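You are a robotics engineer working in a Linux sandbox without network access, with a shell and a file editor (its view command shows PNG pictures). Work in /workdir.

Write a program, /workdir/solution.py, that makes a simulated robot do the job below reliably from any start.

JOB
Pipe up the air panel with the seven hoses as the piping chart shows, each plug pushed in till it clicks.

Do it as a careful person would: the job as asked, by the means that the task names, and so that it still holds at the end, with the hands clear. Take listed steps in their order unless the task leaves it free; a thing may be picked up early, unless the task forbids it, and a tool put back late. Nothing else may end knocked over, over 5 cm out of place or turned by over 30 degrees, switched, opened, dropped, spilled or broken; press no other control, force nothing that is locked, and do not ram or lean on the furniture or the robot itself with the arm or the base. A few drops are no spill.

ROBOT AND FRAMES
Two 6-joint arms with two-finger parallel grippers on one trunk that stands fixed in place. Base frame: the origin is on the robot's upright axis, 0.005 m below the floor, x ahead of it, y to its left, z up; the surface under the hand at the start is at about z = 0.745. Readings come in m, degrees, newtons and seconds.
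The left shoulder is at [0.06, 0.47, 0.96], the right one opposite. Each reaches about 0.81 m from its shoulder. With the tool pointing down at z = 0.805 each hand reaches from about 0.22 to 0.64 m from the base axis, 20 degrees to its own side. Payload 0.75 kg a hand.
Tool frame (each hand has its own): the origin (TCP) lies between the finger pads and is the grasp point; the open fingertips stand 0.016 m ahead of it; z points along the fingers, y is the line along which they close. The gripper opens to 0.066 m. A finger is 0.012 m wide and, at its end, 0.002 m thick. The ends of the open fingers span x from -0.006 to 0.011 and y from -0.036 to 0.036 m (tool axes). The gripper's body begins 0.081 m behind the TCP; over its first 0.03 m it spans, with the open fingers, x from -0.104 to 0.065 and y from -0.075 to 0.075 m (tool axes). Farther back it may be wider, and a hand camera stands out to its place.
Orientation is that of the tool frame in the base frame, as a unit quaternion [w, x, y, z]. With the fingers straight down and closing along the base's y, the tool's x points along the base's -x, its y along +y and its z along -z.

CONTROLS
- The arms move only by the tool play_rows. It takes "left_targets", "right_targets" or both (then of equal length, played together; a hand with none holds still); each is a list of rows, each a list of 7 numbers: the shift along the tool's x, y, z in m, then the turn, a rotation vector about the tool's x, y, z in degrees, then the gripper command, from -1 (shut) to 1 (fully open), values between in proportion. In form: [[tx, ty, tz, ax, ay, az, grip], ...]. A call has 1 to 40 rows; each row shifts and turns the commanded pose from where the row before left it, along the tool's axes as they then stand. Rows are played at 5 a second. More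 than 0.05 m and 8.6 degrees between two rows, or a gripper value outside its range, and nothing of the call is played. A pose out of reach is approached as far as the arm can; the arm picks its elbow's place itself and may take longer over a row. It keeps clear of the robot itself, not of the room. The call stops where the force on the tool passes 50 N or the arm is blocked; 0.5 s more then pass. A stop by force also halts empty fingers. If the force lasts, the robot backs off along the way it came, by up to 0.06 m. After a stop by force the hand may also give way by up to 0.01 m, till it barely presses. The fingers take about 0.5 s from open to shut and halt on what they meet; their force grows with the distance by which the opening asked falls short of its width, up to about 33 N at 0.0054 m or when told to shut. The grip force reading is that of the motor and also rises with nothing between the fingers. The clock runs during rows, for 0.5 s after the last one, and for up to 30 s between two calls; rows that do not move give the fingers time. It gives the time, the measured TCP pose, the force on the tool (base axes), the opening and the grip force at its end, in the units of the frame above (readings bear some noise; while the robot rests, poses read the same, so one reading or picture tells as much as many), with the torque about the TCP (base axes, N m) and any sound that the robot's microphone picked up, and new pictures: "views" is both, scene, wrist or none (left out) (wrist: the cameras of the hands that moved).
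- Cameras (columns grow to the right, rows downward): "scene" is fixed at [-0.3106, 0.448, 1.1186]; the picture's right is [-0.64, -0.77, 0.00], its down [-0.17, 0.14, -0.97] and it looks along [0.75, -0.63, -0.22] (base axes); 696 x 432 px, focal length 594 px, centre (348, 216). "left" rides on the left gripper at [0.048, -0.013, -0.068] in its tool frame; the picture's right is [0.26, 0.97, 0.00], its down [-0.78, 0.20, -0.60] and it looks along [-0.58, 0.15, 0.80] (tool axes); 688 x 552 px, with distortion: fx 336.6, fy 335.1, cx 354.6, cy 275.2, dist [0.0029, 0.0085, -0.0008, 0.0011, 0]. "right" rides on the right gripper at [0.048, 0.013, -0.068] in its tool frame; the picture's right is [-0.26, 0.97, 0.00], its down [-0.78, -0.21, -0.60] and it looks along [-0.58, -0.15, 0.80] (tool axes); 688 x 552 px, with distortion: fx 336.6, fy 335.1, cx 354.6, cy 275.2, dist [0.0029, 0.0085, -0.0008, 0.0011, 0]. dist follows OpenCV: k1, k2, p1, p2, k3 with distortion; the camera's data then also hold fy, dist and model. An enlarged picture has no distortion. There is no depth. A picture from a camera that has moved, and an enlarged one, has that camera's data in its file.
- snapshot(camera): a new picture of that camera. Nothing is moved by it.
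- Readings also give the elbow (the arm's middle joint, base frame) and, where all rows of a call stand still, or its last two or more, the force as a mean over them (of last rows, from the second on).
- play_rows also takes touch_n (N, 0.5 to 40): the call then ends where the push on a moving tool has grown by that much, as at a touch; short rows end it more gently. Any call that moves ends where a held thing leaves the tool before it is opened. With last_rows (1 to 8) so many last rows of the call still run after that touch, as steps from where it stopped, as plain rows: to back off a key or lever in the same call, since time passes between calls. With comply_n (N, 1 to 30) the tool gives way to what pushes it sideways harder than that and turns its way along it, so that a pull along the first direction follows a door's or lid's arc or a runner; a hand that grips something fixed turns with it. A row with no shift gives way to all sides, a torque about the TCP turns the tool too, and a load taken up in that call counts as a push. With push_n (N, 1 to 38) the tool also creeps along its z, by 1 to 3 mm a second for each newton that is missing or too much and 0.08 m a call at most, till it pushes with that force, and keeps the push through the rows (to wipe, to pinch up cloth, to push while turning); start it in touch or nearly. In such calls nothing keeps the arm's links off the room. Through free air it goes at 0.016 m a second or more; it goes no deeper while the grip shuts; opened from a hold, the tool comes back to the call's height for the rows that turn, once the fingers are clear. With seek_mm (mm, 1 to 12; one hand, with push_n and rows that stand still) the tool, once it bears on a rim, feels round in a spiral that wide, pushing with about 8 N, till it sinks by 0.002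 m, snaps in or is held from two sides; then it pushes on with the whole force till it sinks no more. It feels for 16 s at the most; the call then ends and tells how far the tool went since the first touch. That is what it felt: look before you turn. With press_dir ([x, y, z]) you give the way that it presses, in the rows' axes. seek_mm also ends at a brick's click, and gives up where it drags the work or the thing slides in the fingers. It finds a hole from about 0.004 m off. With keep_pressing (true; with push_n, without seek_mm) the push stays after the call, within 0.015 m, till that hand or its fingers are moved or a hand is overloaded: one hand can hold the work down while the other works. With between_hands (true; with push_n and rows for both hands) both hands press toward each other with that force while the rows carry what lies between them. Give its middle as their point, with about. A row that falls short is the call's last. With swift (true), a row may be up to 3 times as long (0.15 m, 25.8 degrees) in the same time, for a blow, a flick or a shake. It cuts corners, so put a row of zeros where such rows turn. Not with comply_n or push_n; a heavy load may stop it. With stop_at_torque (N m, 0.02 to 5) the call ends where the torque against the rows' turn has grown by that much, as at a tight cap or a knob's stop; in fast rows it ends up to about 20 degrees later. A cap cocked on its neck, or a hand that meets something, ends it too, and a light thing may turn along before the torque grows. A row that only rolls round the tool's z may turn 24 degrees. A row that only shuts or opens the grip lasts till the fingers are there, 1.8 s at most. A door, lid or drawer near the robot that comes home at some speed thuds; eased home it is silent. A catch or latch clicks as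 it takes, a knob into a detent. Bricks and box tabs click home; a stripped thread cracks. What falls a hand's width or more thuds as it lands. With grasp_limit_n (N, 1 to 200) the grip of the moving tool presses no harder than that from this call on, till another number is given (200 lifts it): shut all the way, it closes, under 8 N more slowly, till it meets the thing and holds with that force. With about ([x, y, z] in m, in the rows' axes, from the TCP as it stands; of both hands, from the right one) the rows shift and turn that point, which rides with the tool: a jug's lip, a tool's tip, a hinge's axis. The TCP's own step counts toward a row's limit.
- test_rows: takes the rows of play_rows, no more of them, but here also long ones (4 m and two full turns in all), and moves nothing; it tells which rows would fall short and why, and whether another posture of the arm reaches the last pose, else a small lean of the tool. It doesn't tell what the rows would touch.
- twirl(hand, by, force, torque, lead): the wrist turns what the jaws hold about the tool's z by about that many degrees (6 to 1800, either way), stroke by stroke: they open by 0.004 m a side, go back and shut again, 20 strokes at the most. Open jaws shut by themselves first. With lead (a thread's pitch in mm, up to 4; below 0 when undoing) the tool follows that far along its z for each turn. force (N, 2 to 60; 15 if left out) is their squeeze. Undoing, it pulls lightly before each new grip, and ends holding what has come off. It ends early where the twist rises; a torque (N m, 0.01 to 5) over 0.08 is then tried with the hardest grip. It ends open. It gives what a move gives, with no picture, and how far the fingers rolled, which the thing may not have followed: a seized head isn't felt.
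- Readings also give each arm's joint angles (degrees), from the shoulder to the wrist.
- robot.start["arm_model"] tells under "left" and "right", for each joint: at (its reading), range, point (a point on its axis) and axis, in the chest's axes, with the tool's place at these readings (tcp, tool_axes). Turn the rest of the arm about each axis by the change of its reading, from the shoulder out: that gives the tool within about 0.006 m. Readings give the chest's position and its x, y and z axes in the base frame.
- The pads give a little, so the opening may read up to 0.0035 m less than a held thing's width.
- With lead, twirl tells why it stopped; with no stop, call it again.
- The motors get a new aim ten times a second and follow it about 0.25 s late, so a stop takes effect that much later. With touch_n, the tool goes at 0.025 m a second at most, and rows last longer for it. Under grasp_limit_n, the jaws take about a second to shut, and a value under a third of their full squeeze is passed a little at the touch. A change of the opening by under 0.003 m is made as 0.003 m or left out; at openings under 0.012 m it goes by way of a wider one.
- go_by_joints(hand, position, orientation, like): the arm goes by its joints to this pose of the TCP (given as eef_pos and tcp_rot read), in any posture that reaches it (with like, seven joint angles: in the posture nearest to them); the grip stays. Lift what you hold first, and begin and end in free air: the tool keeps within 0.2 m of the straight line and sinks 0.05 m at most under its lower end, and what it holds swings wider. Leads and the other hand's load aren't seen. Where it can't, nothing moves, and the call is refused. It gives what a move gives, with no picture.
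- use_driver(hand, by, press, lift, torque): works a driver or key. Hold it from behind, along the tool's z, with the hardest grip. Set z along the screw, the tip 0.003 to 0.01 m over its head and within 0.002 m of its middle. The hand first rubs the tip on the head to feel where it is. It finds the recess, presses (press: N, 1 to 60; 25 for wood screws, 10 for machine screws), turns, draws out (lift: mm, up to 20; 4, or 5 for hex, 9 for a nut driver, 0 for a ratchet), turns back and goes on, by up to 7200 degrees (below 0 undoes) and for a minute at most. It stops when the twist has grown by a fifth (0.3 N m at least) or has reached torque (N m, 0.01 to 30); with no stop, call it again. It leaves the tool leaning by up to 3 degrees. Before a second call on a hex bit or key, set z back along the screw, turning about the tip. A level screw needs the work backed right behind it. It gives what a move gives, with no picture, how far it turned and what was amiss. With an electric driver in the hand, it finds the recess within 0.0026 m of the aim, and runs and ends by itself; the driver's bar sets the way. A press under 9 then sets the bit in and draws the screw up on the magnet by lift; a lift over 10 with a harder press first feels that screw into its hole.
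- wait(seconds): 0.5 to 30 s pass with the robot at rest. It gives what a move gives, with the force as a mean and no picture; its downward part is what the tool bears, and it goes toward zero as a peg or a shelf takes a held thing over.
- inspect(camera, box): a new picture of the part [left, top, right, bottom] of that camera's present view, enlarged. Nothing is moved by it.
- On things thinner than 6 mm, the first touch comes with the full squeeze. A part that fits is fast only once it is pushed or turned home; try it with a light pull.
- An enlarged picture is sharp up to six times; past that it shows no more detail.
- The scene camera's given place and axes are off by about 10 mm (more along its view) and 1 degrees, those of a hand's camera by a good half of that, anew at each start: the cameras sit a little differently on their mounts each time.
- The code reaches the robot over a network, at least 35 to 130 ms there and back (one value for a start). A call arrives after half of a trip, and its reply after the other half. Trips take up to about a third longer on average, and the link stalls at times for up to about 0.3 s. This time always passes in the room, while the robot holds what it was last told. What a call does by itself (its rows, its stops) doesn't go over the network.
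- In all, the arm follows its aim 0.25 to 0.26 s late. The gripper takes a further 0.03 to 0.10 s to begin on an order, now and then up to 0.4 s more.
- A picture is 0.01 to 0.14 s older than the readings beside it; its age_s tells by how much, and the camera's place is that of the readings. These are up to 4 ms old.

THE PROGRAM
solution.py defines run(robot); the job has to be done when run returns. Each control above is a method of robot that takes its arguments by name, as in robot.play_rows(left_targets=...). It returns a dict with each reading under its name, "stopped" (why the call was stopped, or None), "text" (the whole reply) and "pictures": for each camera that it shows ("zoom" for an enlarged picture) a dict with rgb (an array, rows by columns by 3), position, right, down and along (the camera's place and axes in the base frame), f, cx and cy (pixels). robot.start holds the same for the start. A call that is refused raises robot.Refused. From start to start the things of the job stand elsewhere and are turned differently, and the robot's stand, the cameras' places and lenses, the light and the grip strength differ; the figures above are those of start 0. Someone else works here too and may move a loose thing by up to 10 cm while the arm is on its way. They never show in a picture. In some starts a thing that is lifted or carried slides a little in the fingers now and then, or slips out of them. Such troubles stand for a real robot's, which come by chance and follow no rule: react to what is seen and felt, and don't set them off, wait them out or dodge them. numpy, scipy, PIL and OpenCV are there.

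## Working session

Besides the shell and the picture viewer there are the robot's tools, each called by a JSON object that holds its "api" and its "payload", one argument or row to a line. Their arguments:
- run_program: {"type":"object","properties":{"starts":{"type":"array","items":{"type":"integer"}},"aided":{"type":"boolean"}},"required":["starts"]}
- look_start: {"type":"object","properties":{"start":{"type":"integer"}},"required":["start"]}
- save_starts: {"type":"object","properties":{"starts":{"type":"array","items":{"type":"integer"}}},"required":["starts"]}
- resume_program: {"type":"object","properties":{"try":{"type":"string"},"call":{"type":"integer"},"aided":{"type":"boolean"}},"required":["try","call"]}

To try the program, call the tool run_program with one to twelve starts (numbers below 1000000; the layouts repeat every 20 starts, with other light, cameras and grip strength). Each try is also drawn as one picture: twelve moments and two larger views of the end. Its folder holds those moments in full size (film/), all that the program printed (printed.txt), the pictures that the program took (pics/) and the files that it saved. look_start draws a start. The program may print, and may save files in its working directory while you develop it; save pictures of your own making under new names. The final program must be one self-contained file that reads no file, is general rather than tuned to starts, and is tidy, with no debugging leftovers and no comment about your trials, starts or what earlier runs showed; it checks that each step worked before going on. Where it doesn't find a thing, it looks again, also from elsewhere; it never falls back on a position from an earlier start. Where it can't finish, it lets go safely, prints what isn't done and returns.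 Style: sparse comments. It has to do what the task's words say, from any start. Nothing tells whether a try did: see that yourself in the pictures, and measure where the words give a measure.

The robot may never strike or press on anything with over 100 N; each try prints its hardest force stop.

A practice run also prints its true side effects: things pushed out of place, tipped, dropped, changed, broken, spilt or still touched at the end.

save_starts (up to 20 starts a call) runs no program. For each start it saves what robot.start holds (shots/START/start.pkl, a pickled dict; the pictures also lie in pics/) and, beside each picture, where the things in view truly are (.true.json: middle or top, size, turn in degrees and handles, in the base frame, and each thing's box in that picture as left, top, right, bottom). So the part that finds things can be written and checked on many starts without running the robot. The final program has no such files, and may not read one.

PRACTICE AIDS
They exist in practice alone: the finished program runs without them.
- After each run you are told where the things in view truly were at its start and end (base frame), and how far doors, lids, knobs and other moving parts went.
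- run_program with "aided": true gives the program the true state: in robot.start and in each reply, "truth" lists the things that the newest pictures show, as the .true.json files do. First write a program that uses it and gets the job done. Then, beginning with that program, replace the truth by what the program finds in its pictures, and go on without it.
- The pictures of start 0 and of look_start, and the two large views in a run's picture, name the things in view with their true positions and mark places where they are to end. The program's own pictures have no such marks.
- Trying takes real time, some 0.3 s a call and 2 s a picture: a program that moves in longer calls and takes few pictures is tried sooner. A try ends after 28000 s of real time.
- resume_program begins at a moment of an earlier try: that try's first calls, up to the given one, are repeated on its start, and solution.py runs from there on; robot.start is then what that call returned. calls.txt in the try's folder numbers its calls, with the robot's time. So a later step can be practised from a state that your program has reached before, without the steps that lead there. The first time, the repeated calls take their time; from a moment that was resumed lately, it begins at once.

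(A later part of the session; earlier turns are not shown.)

{"api": "run_program", "payload": {
  "starts": [0]
}}

```text
start 0: the program ran to its end; ended at 234 s after 139 calls; force stops 0; side effects: none; picture: runs/011_start0/film.png
truly, at the start (base frame, m): blue hose middle [0.36, -0.168, 0.748]; blue plug middle [0.478, -0.146, 0.752], turned -102.0 degrees; blue plug middle [0.469, -0.238, 0.752], turned -118.0 degrees; blue hose middle [0.314, 0.054, 0.748]; blue plug middle [0.406, 0.137, 0.752], turned -82.0 degrees; blue plug middle [0.442, -0.013, 0.752], turned -110.0 degrees; yellow hose middle [0.392, 0.091, 0.748]; yellow plug middle [0.489, 0.085, 0.752], turned -104.0 degrees; yellow plug middle [0.473, 0.059, 0.752], turned -96.0 degrees; yellow hose middle [0.378, -0.426, 0.75]; yellow plug middle [0.477, -0.399, 0.752], turned -85.0 degrees; yellow plug middle [0.451, -0.426, 0.752], turned -79.0 degrees; yellow hose middle [0.361, -0.089, 0.748]; yellow plug middle [0.43, -0.04, 0.752], turned -76.0 degrees; yellow plug middle [0.459, -0.069, 0.752], turned -68.0 degrees; red hose middle [0.33, -0.517, 0.748]
truly, at the end (base frame, m): blue hose middle [0.36, -0.168, 0.748]; blue plug middle [0.478, -0.146, 0.752], turned -102.0 degrees; blue plug middle [0.469, -0.238, 0.752], turned -118.0 degrees; blue hose middle [0.366, 0.112, 0.754]; blue plug middle [0.496, 0.171, 0.777], turned -90.0 degrees; blue plug middle [0.442, -0.012, 0.752], turned -128.0 degrees; yellow hose middle [0.403, 0.021, 0.759]; yellow plug middle [0.488, 0.083, 0.752], turned -74.0 degrees; yellow plug middle [0.495, -0.02, 0.777], turned -91.0 degrees; yellow hose middle [0.378, -0.426, 0.75]; yellow plug middle [0.477, -0.399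, 0.752], turned -85.0 degrees; yellow plug middle [0.451, -0.426, 0.752], turned -79.0 degrees; yellow hose middle [0.361, -0.089, 0.748]; yellow plug middle [0.43, -0.04, 0.752], turned -76.0 degrees; yellow plug middle [0.459, -0.069, 0.752], turned -68.0 degrees; red hose middle [0.33, -0.517, 0.748]
0.5  -3.2] e [-5.45 -0.18 -1.99 -1.69 -1.89  0.31]  
bluein hold [-0.09  0.   11.78] pitch 14.6 yaw 0.3 0.7
pull tip [15.13  1.07 -1.48] ang [ 0.09 -0.01] F [1.1 1.4 0.8] e [0.56 0.1  0.16 0.12 0.06 0.06]  
relax tip [15.07  1.09 -1.43] ang [ 0.13 -0.1 ] F [ 2.7 -0.7 -6.7] e [ 0.03 -0.01  0.05 -0.12 -0.1   0.06]  
[471.02  51.36 757.17] [ 0.99 -0.12  0.01] 0.9545454545454546 0.7544353117654506
0.0004964691805176394 [-0.   -0.    0.01]
[-0.89  0.62 -1.03]
expected [-0.22 -0.   11.75] 14.840023757281754
yellowshut hold [-0.15  0.02 12.01] pitch 14.3 yaw 0.3 0.87
yellowlift hold [-0.13  0.04 11.98] pitch 14.4 yaw 0.4 0.65
0.0013470219059396045
yellowfront hold [-0.21  0.03 12.07] pitch 14.3 yaw 0.3 0.83
bore 26 0.1932262317365413 26
mouth [ 0.09 -0.59  0.23]
(0, 0) 0.5 [-0.3   0.47 -0.25]  tip [ 3.79 -0.06 -0.46] ang [ 0.01 -0.6 ] F [-8.6  7.5  2.8] e [-0.56  0.92 -0.65  0.13 -0.32 -0.48]  
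0 tip [ 4.18 -0.11 -0.51] ang [ 0.08 -0.73] F [-8.5  8.4  3. ] e [-0.51  0.9  -0.54 -0.09 -0.5  -0.43]  
4 tip [ 6.92 -0.13 -0.5 ] ang [-0.06 -0.35] F [-7.1  4.2  0.2] e [-1.55  0.65 -0.45 -0.32 -0.49 -0.13]  
8 tip [ 7.73 -0.27 -0.71] ang [ 0.08 -0.52] F [-13.    6.6   2.1] e [-2.82  0.91 -1.31 -0.85 -0.33 -0.27]  
12 tip [ 9.01 -0.26 -0.65] ang [-0.07 -0.53] F [-15.2   5.4   1.9] e [-3.96  0.68 -1.09 -1.12 -0.92 -0.1 ]  
16 tip [10.88 -0.48 -0.61] ang [-0.   -0.65] F [-20.7   8.2   2.6] e [-5.09  0.39 -0.76 -1.51 -1.52 -0.11]  
20 tip [11.82 -0.48 -0.42] ang [-0.04 -0.54] F [-17.7   3.   -0.4] e [-6.22  0.39 -1.07 -1.91 -1.52  0.02]  
25 tip [13.69  0.1  -0.78] ang [ 0.12 -0.33] F [-1.5  3.8  2. ] e [0. 0. 0. 0. 0. 0.] stopped in row 4 (left hand): the arm was blocked; the commanded pose is now the measured one ['heard: snap', 'stops so far: 1', 'stopped in row 4 (left hand): the arm was blocked; the commanded pose is now the measured one']
30 tip [13.77  0.08 -0.81] ang [ 0.11 -0.41] F [-2.3  1.8  3. ] e [0. 0. 0. 0. 0. 0.] stopped in row 14 (left hand): the arm was blocked; the commanded pose is now the measured one ['stops so far: 2', 'stopped in row 14 (left hand): the arm was blocked; the commanded pose is now the measured one']
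yellowin hold [-0.12 -0.01 11.95] pitch 14.0 yaw 0.2 0.91
pull tip [13.61  0.09 -0.67] ang [-0.07 -0.27] F [-0.1  3.7 -1.1] e [0.81 0.02 0.18 0.46 0.06 0.02]  ['stops so far: 2']
relax tip [13.63  0.08 -0.69] ang [-0.18 -0.23] F [-3.4  1.2 -1. ] e [-0.05 -0.13  0.3   0.23 -0.33 -0.03]  ['stops so far: 2']
robot time 233.6 real 292 calls 140
```

```bash
cd /workdir; cat runs/011_start0/printed.txt | cut -c1-220 | head -150; ls runs/011_start0 | head -40
```

```text
guess True [ 0.51  0.15  0.79 -0.    1.03] [[], [], [0, 1, 2, 3, 4, 5], [13, 12, 11, 10], [12, 11, 10, 9, 8, 7, 6], [8, 7, 6, 5, 4, 3]]
0 2; 1 3; 2 no; 3 5; 4 5; 5 5; 6 5; 7 5; 8 4; 9 4; 10 1; 0 2; 1 3; 2 2; 3 7; 4 6; 5 3; 6 4; 7 4; 8 3; 9 3; 10 3; 11 2; 12 3; 13 3; 14 2; 15 1; 16 1; 0.4498136710645244
True
True
0.45409800022338104 [ 0.53  0.16  0.8  -0.02  1.04] [6, 4, 6, 6, 2, 3, 5, 5, 5, 5, 5, 4, 4, 1, 2, 3, 2, 7, 6, 3, 4, 4, 3, 3, 3, 2, 3, 3, 2, 1, 1, 0, 0]
[ 0.18  0.52 -2.77  1.61 -1.53 -1.11 -0.   -0.14  0.91 -0.37  0.05 -0.28] [-8.83 -2.68  7.48] [-0.02  0.56  0.27] 0.23435332004356108
[-1.31 -1.12  0.2   1.49  2.14 -3.34 -0.    0.05  0.1   0.35 -0.12  0.04] [ 2.59  0.8  -2.54] [0.41 0.1  0.68] 0.10374761179068467
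[406.57 127.92 756.26] [0.99 0.12 0.  ] 0.9545454545454546 0.7544353117654506
0.0005697880526308554 [-0.   -0.    0.01]
[-0.81  0.41 -0.44]
expected [ 0.14 -0.   12.27] 14.93829157380361
blueshut hold [-0.52  0.22 12.6 ] pitch 13.0 yaw 0.4 0.87
bluelift hold [-0.43  0.18 12.45] pitch 13.1 yaw 0.5 0.83
0.0010315118754204878
bluefront hold [-0.37  0.15 12.32] pitch 13.3 yaw 0.5 0.78
bore 19 0.21447468648119672 19
mouth [ 0.93 -0.    1.39]
(-2.5, 0) 0.5 [-0.82 -2.85  0.38]  tip [ 2.53 -3.37 -1.46] ang [-0.03 -0.47] F [-5.6  2.1  1.2] e [-0.58  0.81 -0.8   0.04 -0.04 -0.35]  
(-1.5, 0) 0.6 [-1.7  -1.42 -0.72]  tip [ 2.58 -3.13 -2.31] ang [-0.23 -0.62] F [-4.9  2.   0.9] e [-0.57  0.69 -0.57 -0.13 -0.08 -0.02]  
(1.5, 0) 0.2 [-1.49  1.5   0.06]  tip [ 4.19  0.82 -1.34] ang [ 0.12 -0.2 ] F [-4.1  1.7  0.1] e [-0.48  0.7  -0.62  0.25  0.21 -0.48]  
(2.5, 0) 0.6 [-2.12  2.45 -0.32]  tip [ 4.23  0.72 -1.34] ang [-0.05 -0.12] F [-4.4  0.6 -0.4] e [-0.52  0.61 -0.4   0.11  0.28 -0.4 ]  
(0, -2.5) 1.4 [-1.37  0.51 -4.16]  tip [ 2.91 -0.37 -5.45] ang [ 0.2  -0.83] F [-5.4  2.3  1.1] e [-0.56  0.8  -0.72  0.01 -0.07 -0.25]  
(0, -1.5) 0.5 [-1.86  0.16 -1.46]  tip [ 4.92  0.77 -1.34] ang [0.02 0.25] F [-4.5  2.9  1.6] e [-0.34  0.83 -0.49  0.32  0.24 -0.5 ]  
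(0, 1.5) 0.2 [-1.3   0.06  1.51]  tip [ 2.62 -1.67 -1.05] ang [-0.15 -0.42] F [-5.7  2.7  0.9] e [-0.61  0.58 -0.56 -0.06  0.02 -0.18]  
(0, 2.5) 0.6 [0.11 0.23 2.79]  tip [ 2.48 -1.09  0.49] ang [ 0.2  -0.76] F [-6.7  1.5  1.8] e [-0.69  0.77 -0.79 -0.06 -0.22 -0.54]  
(0, 0) 0.4 [-1.8   0.   -0.33]  tip [ 3.86  0.4  -0.76] ang [-0.06 -0.12] F [-4.   2.6 -0.4] e [-0.41  0.89 -0.75  0.18  0.27 -0.23]  
0 tip [ 5.24  0.95 -1.49] ang [ 0.16 -0.4 ] F [-6.1  2.6  0.9] e [-0.37  0.9  -0.91 -0.06  0.19 -0.22]  
4 tip [ 6.74  0.69 -1.57] ang [-0.07 -0.65] F [-8.   2.8  2.6] e [-1.09  0.63 -0.67 -0.21 -0.78 -0.04]  
8 tip [ 9.4   0.7  -1.61] ang [ 0.21 -0.59] F [-10.4   2.6   0.7] e [-1.74  0.42 -0.71 -0.44 -1.05 -0.23]  
12 tip [10.54  0.63 -1.79] ang [-0.04 -0.82] F [-15.3   3.6   2.2] e [-2.49  0.42 -1.09 -0.87 -1.54  0.14]  
16 tip [10.78  0.5  -1.79] ang [-0.08 -0.88] F [-18.5   3.5   2.8] e [-3.13  0.31 -1.27 -1.34 -1.88  0.42]  
20 tip [10.94  0.49 -1.77] ang [-0.08 -0.85] F [-20.8   2.6   1.8] e [-3.85  0.2  -1.45 -1.51 -2.22  0.42]  
25 tip [14.07  0.58 -1.66] ang [-0.03 -0.11] F [-19.5   0.7  -1.2] e [-4.64 -0.03 -1.74 -1.45 -1.78  0.32]  ['heard: snap']
30 tip [15.29  0.65 -1.5 ] ang [0.08 0.1 ] F [-20.4  -0.5  -3.2] e [-5.45 -0.18 -1.99 -1.69 -1.89  0.31]  
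bluein hold [-0.09  0.   11.78] pitch 14.6 yaw 0.3 0.7
pull tip [15.13  1.07 -1.48] ang [ 0.09 -0.01] F [1.1 1.4 0.8] e [0.56 0.1  0.16 0.12 0.06 0.06]  
relax tip [15.07  1.09 -1.43] ang [ 0.13 -0.1 ] F [ 2.7 -0.7 -6.7] e [ 0.03 -0.01  0.05 -0.12 -0.1   0.06]  
[471.02  51.36 757.17] [ 0.99 -0.12  0.01] 0.9545454545454546 0.7544353117654506
0.0004964691805176394 [-0.   -0.    0.01]
[-0.89  0.62 -1.03]
expected [-0.22 -0.   11.75] 14.840023757281754
yellowshut hold [-0.15  0.02 12.01] pitch 14.3 yaw 0.3 0.87
yellowlift hold [-0.13  0.04 11.98] pitch 14.4 yaw 0.4 0.65
0.0013470219059396045
yellowfront hold [-0.21  0.03 12.07] pitch 14.3 yaw 0.3 0.83
bore 26 0.1932262317365413 26
mouth [ 0.09 -0.59  0.23]
(0, 0) 0.5 [-0.3   0.47 -0.25]  tip [ 3.79 -0.06 -0.46] ang [ 0.01 -0.6 ] F [-8.6  7.5  2.8] e [-0.56  0.92 -0.65  0.13 -0.32 -0.48]  
0 tip [ 4.18 -0.11 -0.51] ang [ 0.08 -0.73] F [-8.5  8.4  3. ] e [-0.51  0.9  -0.54 -0.09 -0.5  -0.43]  
4 tip [ 6.92 -0.13 -0.5 ] ang [-0.06 -0.35] F [-7.1  4.2  0.2] e [-1.55  0.65 -0.45 -0.32 -0.49 -0.13]  
8 tip [ 7.73 -0.27 -0.71] ang [ 0.08 -0.52] F [-13.    6.6   2.1] e [-2.82  0.91 -1.31 -0.85 -0.33 -0.27]  
12 tip [ 9.01 -0.26 -0.65] ang [-0.07 -0.53] F [-15.2   5.4   1.9] e [-3.96  0.68 -1.09 -1.12 -0.92 -0.1 ]  
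16 tip [10.88 -0.48 -0.61] ang [-0.   -0.65] F [-20.7   8.2   2.6] e [-5.09  0.39 -0.76 -1.51 -1.52 -0.11]  
20 tip [11.82 -0.48 -0.42] ang [-0.04 -0.54] F [-17.7   3.   -0.4] e [-6.22  0.39 -1.07 -1.91 -1.52  0.02]  
25 tip [13.69  0.1  -0.78] ang [ 0.12 -0.33] F [-1.5  3.8  2. ] e [0. 0. 0. 0. 0. 0.] stopped in row 4 (left hand): the arm was blocked; the commanded pose is now the measured one ['heard: snap', 'stops so far: 1', 'stop
30 tip [13.77  0.08 -0.81] ang [ 0.11 -0.41] F [-2.3  1.8  3. ] e [0. 0. 0. 0. 0. 0.] stopped in row 14 (left hand): the arm was blocked; the commanded pose is now the measured one ['stops so far: 2', 'stopped in row 14 
yellowin hold [-0.12 -0.01 11.95] pitch 14.0 yaw 0.2 0.91
pull tip [13.61  0.09 -0.67] ang [-0.07 -0.27] F [-0.1  3.7 -1.1] e [0.81 0.02 0.18 0.46 0.06 0.02]  ['stops so far: 2']
relax tip [13.63  0.08 -0.69] ang [-0.18 -0.23] F [-3.4  1.2 -1. ] e [-0.05 -0.13  0.3   0.23 -0.33 -0.03]  ['stops so far: 2']
robot time 233.6 real 292 calls 140
blue.png
bluebore.png
bluefront.png
bluein.png
bluelift.png
blueshut.png
calls.txt
film
film.png
log.pkl
pics
printed.txt
solution.py
yellow.png
yellowbore.png
yellowfront.png
yellowin.png
yellowlift.png
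yellowshut.png
```

```bash
cd /workdir; wc -l src/*.py; cat src/a_base.py src/b_arm.py
```

```text
  190 src/a_base.py
  159 src/b_arm.py
  236 src/c_panel.py
   84 src/d_plug.py
   34 src/dev.py
   38 src/y_cal.py
    9 src/y_dbg.py
   42 src/y_pick.py
   57 src/z_exp1.py
   17 src/z_exp2.py
   45 src/z_exp3.py
   68 src/z_exp4.py
   34 src/z_exp5.py
   37 src/z_exp6.py
 1050 total
"""Pipe up the air panel: calibrate on its labels, trace the hoses, push each plug home."""
import itertools

import cv2
import numpy as np
from scipy import ndimage as ndi
from scipy.optimize import least_squares
from scipy.spatial.transform import Rotation

MM = 0.001
UP = np.array([0.0, 0.0, 1.0])
JOINTS = [0, 1, 3, 4, 5, 6]

PORTS = ["REGULATOR OUT", "MANIFOLD IN", "MANIFOLD 1", "MANIFOLD 2", "START 1 IN", "START 1 OUT",
         "START 2 IN", "START 2 OUT", "VALVE P", "VALVE X", "VALVE A", "VALVE B",
         "CYLINDER DOWN", "CYLINDER UP"]
CHART = [("blue", 0, 1), ("blue", 3, 8), ("yellow", 2, 4), ("yellow", 5, 6), ("yellow", 7, 9),
         ("red", 10, 12), ("green", 11, 13)]

# Proportions of the panel and the plugs; their size and place are measured.
# Panel axes: x into the ports, y along the row of labels, z up from the manifold's top.
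PORT_Y = np.array([4.4, -52, -89.73, -127.56, -176.87, -214.86, -267.4, -305.56, -365.9,
                   -404.24, -442.51, -480.8, -536.02, -634.72]) * MM
LABEL_Z = np.array([5.7] + [0] * 7 + [1.9] * 4 + [7.8] * 2) * MM
LABEL_SIZE = np.array([12.35, 28.5]) * MM
CORNERS = np.array([[1, 1], [1, -1], [-1, -1], [-1, 1]]) * 0.5
LABELS = np.c_[0 * PORT_Y, PORT_Y, LABEL_Z][:, None] + np.c_[CORNERS * LABEL_SIZE, np.zeros(4)]
MOUTHS = np.c_[np.full(14, -19.9 * MM), PORT_Y, np.full(14, -13.6 * MM)]
TABLE_Z = -46.1 * MM
SLEEVE_R, SLEEVE_HALF, STEM_END, FERRULE_END = 6.6 * MM, 12.35 * MM, 25 * MM, 20 * MM
BEVEL, BORE_R = 0.45 * MM, 3.7 * MM
# One finger in tool axes, from its inner face outward: its end, and a section farther back.
FINGER = np.array([[-1.8, 0, 16], [8, 0, 16], [8, 2, 16], [-1.8, 2, 16],
                   [-13.5, 3.6, -14], [13.9, 3.6, -14], [13.9, 16, -14], [-13.5, 16, -14]]) * MM


def rot(w):
    return Rotation.from_rotvec(w).as_matrix()


def rotvec(R):
    return Rotation.from_matrix(R).as_rotvec()


def unit(v):
    return v / (np.linalg.norm(v, axis=-1, keepdims=True) + 1e-12)


def norm(v):
    return np.linalg.norm(v, axis=-1)


def apply(R, v):
    return np.einsum("...ij,...j->...i", R, v)


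def wrap(a):
    return (a + np.pi) % (2 * np.pi) - np.pi


def heading(a):
    return np.stack([np.cos(a), np.sin(a), 0 * np.asarray(a)], -1)


def tool_axes(yaw=0.0, pitch=0.0, roll=0.0):
    """Fingers down, leaning by pitch toward the heading yaw and rolled about it (degrees)."""
    angles = np.stack(np.broadcast_arrays(yaw, roll, -np.asarray(pitch)), -1)
    return Rotation.from_euler("ZXY", angles, degrees=True).as_matrix() * [-1, 1, -1]


def fingers(opening, length=1.0):
    one = np.r_[FINGER[:4], FINGER[:4] + length * (FINGER[4:] - FINGER[:4])] + [0, opening / 2, 0]
    return np.array([one, one * [1, -1, 1]])


class Chain:
    """Kinematics of one arm; all methods take batches."""

    def __init__(self, model, chest):
        self.at = np.radians(model["at"])[JOINTS]
        self.range = np.radians(model["range"])[JOINTS]
        self.points = np.array(model["point"])[JOINTS] + chest
        self.axes = unit(np.array(model["axis"])[JOINTS])
        self.skews = np.cross(np.eye(3), self.axes[:, None])
        self.tcp = np.array(model["tcp"]) + chest
        self.tool = rot(rotvec(np.array(model["tool_axes"]).T))
        self.shoulder = self.points[1]

    def frames(self, q):
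        turn = (np.asarray(q) - self.at)[..., None, None]
        steps = np.eye(3) + np.sin(turn) * self.skews + (1 - np.cos(turn)) * (self.skews @ self.skews)
        R, t = np.eye(3), np.zeros(3)
        axes, points = np.zeros((2,) + turn.shape[:-2] + (3,))
        for i in range(6):
            axes[..., i, :], points[..., i, :] = R @ self.axes[i], R @ self.points[i] + t
            R = R @ steps[..., i, :, :]
            t = points[..., i, :] - R @ self.points[i]
        return R @ self.tcp + t, R @ self.tool, axes, points

    def fk(self, q):
        return self.frames(q)[:2]

    def jacobian(self, q):
        p, R, axes, points = self.frames(q)
        return p, R, np.swapaxes(np.concatenate([np.cross(axes, p[..., None, :] - points), axes], -1), -1, -2)

    def ik(self, p, R, q):
        for _ in range(40):
            p1, R1, J = self.jacobian(q)
            e = np.concatenate([p - p1, rotvec(R @ np.swapaxes(R1, -1, -2))], -1)
            if np.abs(e).max() < 1e-6:
                break
            Jt = np.swapaxes(J, -1, -2)
            d = np.linalg.solve(Jt @ J + 2e-5 * np.eye(6), Jt @ e[..., None])[..., 0]
            q = q + d * 0.4 / np.maximum(0.4, np.abs(d).max(-1, keepdims=True))
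        return q, np.abs(e).max(-1) < 1e-4

    def solve(self, p, R):
        """Elbow-up posture for a pose, and how far it is from trouble (radians; < 0: unusable)."""
        p, R = np.asarray(p, float), np.asarray(R)
        out = p - 0.2 * R[..., 2] - self.shoulder
        bearing = np.arctan2(out[..., 1], out[..., 0])
        roll = wrap(np.arctan2(-R[..., 1, 0], -R[..., 0, 0]) - bearing)
        sign = np.sign(self.axes[0, 2])
        seed = np.stack(np.broadcast_arrays(sign * bearing, 0.3, 1.4, 0.0, 1.2, roll * self.roll_sign()), -1)
        q, ok = self.ik(p, R, seed)
        q = wrap(q)
        room = np.minimum(q - self.range[:, 0], self.range[:, 1] - q).min(-1)
        room = np.minimum.reduce([room, q[..., 2] - 0.45, q[..., 4] - 0.15, 1.5 - np.abs(q[..., 3])])
        return q, np.where(ok, room, -1.0)

    def roll_sign(self):
        return -np.sign(self.axes[5] @ self.tool[:, 2])

    def weight_torque(self, q):
        p, R, axes, points = self.frames(q)
        upper = 0.35 * points[..., 1, :] + 0.65 * points[..., 2, :]
        fore = 0.4 * points[..., 2, :] + 0.6 * points[..., 4, :]
        torque = 0
        for weight, last, centre in ((7.8, 1, upper), (7.2, 2, fore), (7.8, 5, p + R @ [-0.008, 0, -0.11])):
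            moment = np.cross(centre[..., None, :] - points, -weight * UP)
            torque = torque + (axes * moment).sum(-1) * (np.arange(6) <= last)
        return torque


class View:
    """A picture of a hand's camera; place and axes are set from the arm's calibration."""

    def __init__(self, picture, arm):
        self.rgb, self.arm, self.q, self.opening = picture["rgb"], arm, arm.q.copy(), arm.opening
        self.focal = np.array([picture["f"], picture.get("fy", picture["f"])], float)
        self.centre = np.array([picture["cx"], picture["cy"]], float)
        self.dist = np.array(picture.get("dist", np.zeros(5)), float)
        self.size = np.array(self.rgb.shape[1::-1])
        self.ids, self.corners, self.quads = np.zeros(0, int), np.zeros((0, 4, 2)), None
        self.place()

    def place(self):
        self.eye, self.R = self.arm.camera(self.q)

    def pixels(self, local):
        n = local[..., :2] / np.maximum(local[..., 2:], 1e-3)
        k1, k2, p1, p2, k3 = self.dist
        x, y = n[..., 0], n[..., 1]
        r2 = np.minimum(x * x + y * y, 3.0)
        gain = 1 + r2 * (k1 + r2 * (k2 + r2 * k3))
        bent = np.stack([x * gain + 2 * p1 * x * y + p2 * (r2 + 2 * x * x),
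                         y * gain + 2 * p2 * x * y + p1 * (r2 + 2 * y * y)], -1)
        return bent * self.focal + self.centre

    def project(self, points):
        return self.pixels((points - self.eye) @ self.R)

    def normalised(self, uv):
        K = np.array([[self.focal[0], 0, self.centre[0]], [0, self.focal[1], self.centre[1]], [0, 0, 1]])
        uv = np.asarray(uv, float)
        return cv2.undistortPoints(uv.reshape(-1, 1, 2), K, self.dist).reshape(uv.shape)

    def on_level(self, n, z):
        rays = np.concatenate([n, np.ones(n.shape[:-1] + (1,))], -1) @ self.R.T
        return self.eye + rays * ((z - self.eye[2]) / np.minimum(rays[..., 2:], -1e-3))

    def inside(self, uv, margin=3):
        return ((uv > margin) & (uv < self.size - 1 - margin)).all(-1)

    def hidden(self, uv):
        t, M = self.arm.mount()
        hulls = [cv2.convexHull(np.float32(f)) for f in self.pixels((fingers(self.opening, 1.5) - t) @ M)]
        return np.array([max(cv2.pointPolygonTest(h, (float(u), float(v)), True) for h in hulls)
                         for u, v in uv]) > -0.005 * self.focal[0]


class Arm:
    """One arm. Poses are true ones; q and cmd are in the motors' own readings."""

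    # Joint offsets, give under weight, shift and turn of the camera, blur of label edges.
    SPREAD = np.r_[[0.035] * 6, [0.004] * 3, [0.01] * 3, [0.006] * 3, [0.012] * 3, 0.3]
    STIFFNESS = np.array([95.0, 350, 350, 85, 115, 40])

    def __init__(self, robot, name):
        start = robot.start
        self.robot, self.name, self.side = robot, name, 1 if name == "left" else -1
        self.chain = Chain(start["arm_model"][name], np.array(start["chest position"]))
        picture = start["pictures"][name]
        self.mount_t = self.chain.tool.T @ (picture["position"] - self.chain.tcp)
        self.mount_R = self.chain.tool.T @ self.camera_axes(picture)
        self.par = np.zeros(len(self.SPREAD))
        self.play = np.radians([0.36, 0.8, 0.5, 0.25, 0.15, 0.25])
        self.grip, self.parked = 1.0, False
        self.read(start)
        self.cmd = self.q.copy()

    @staticmethod
    def camera_axes(picture):
        return rot(rotvec(np.array([picture["right"], picture["down"], picture["along"]]).T))

    def read(self, reply):
        self.reply = reply
        self.opening = reply[self.name + "_gripper_width"]
        q = np.radians(reply[self.name + "_joint angles"])[JOINTS]
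        picture = reply["pictures"].get(self.name)
        if picture is None:
            w, *xyz = reply[self.name + "_tcp_rot"]
            p, R = np.array(reply[self.name + "_eef_pos"]), Rotation.from_quat([*xyz, w]).as_matrix()
            weights = np.array([1 / 0.05e-3] * 3 + [1 / 0.6e-3] * 3)
        else:
            R = self.camera_axes(picture) @ self.mount_R.T
            p = picture["position"] - R @ self.mount_t
            weights = np.array([1 / 0.04e-3] * 3 + [1 / 0.1e-3] * 3)
        p0, R0, J = self.chain.jacobian(q)
        A, e = J * weights[:, None], np.r_[p - p0, rotvec(R @ R0.T)] * weights
        self.q = q + np.linalg.solve(A.T @ A + np.eye(6) / 0.5e-3 ** 2, A.T @ e)

    def true_joints(self, q, par=None):
        par = self.par if par is None else par
        return q + par[:6] + par[6:12] * self.chain.weight_torque(q)

    def reading_for(self, true):
        q = true - self.par[:6]
        return q - self.par[6:12] * self.chain.weight_torque(q)

    def mount(self, par=None):
        par = self.par if par is None else par
        return self.mount_t + par[12:15], rot(par[15:18]) @ self.mount_R

    def pose(self):
        return self.chain.fk(self.true_joints(self.q))

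    def camera(self, q, par=None):
        p, R = self.chain.fk(self.true_joints(q, par))
        t, M = self.mount(par)
        return p + R @ t, R @ M

    def rows(self, commands):
        p, R = self.chain.fk(np.vstack([self.cmd, commands]))
        back = np.swapaxes(R[:-1], -1, -2)
        return np.c_[apply(back, np.diff(p, axis=0)), np.degrees(rotvec(back @ R[1:])), np.full(len(back), self.grip)]

    def send(self, commands, learn=0.0, **options):
        """Play motor commands; True unless stopped. Rows are relative to a command that can't be
        read, so after free moves its estimate is drawn toward what the joints' lag implies."""
        commands = np.atleast_2d(commands)
        before = np.vstack([self.cmd, commands])
        for first in range(0, len(commands), 40):
            part = commands[first:first + 40]
            self.read(self.robot.play_rows(**{self.name + "_targets": self.rows(part).tolist()}, **options))
            self.cmd, self.parked = part[-1], False
            if self.reply["stopped"]:
                self.cmd = self.q.copy()
                return False
        if learn:
            lag, last = self.cmd - self.q, before[-1] - before[max(0, len(before) - 5)]
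            expected = np.where(np.abs(last) > 0.002, np.sign(last) * self.play, np.clip(lag, -self.play, self.play))
            gain = 1.0 if np.abs(expected - lag).max() > 0.03 else learn * np.array([1, 1, 1, 0.7, 0.7, 0.7])
            self.cmd = self.cmd + gain * (expected - lag)
        return True

    def sweep(self, command, pace=1.0, start=None):
        start = self.cmd if start is None else start
        p, R = self.chain.fk(np.linspace(start, command, 21))
        need = 20 * max(norm(np.diff(p, axis=0)).max() / 0.045,
                        norm(rotvec(np.swapaxes(R[:-1], -1, -2) @ R[1:])).max() / 0.14) / pace
        steps = np.r_[0.5, np.ones(max(0, int(np.ceil(need - 1.3)))), 0.6, 0.2] if need > 0.3 else np.ones(1)
        return start + (np.cumsum(steps) / steps.sum())[:, None] * (command - start)

    def goal(self, p, R):
        true, room = self.chain.solve(p, R)
        return self.reading_for(true) if room > -0.1 else None

    def move(self, p, R, pace=1.0, **options):
        goal = self.goal(p, R)
        if goal is None:
            return False
        command = goal + self.play * np.clip((goal - self.q) / 0.002, -1, 1)
        return self.send(self.sweep(command, pace), learn=0.6, **options)

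    def approach(self, p, R, way, run_up=7 * MM, within=0.6 * MM, tries=3, **options):
        """Come to a pose along a direction so that every joint ends on a known side of its friction."""
        goal, back = self.goal(p, R), self.goal(p - way * run_up, R)
        if goal is None or back is None:
            return np.inf
        sense = np.sign(goal - back + 1e-9)
        back = goal - sense * np.maximum(np.abs(goal - back), np.radians([0.25, 0.2, 0.25, 0.5, 0.5, 0.5]))
        self.lead = sense * self.play
        for _ in range(tries):
            first = self.sweep(back + self.play * np.sign(back - self.q), 0.5)
            last = self.lead + back + np.array([0, 0.35, 0.7, 0.9, 1])[:, None] * (goal - back)
            if not self.send(np.vstack([first, last]), learn=1.0, **options):
                return np.inf
            miss = self.pose()[0] - p
            error = max(norm(miss - way * (miss @ way)), abs(miss @ way) / 2)
            if error < within:
                break
        return error

    def advance(self, shift, count=3, **options):
        """Go on from an approach by a shift, the joints keeping their lag."""
        p, R = self.chain.fk(self.q)
        path = self.chain.ik(p + np.linspace(0, 1, count + 1)[1:, None] * shift, R, np.tile(self.q, (count, 1)))[0]
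        return self.send(path + self.cmd - self.q, **options)

    def bend(self, force, point):
        """How far the soft joints give under a force at a point."""
        p, _, J = self.chain.jacobian(self.true_joints(self.q))
        return J.T @ np.r_[force, np.cross(point - p, force)] / self.STIFFNESS

    def look(self):
        self.reply = self.robot.wait(seconds=0.5)
        picture = self.robot.snapshot(camera=self.name)
        self.read({**self.reply, "pictures": picture["pictures"]})
        return self.view()

    def view(self):
        return View(self.reply["pictures"][self.name], self)

    def zoom(self, view, point, factor):
        half = view.size / factor / 2
        centre = np.clip(view.project(point), half, view.size - half)
        box = [int(v) for v in (*(centre - half), *(centre + half))]
        return View(self.robot.inspect(camera=self.name, box=box)["pictures"]["zoom"], self)

    def facing(self, point, distance, R):
        """TCP place from which the camera sees the point between the fingers."""
        t = self.mount()[0]
        return point - R @ (t - unit(t) * distance)

    def park(self):
        if not self.parked:
            self.parked = self.move([0.33, 0.52 * self.side, 1.0], tool_axes())
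```

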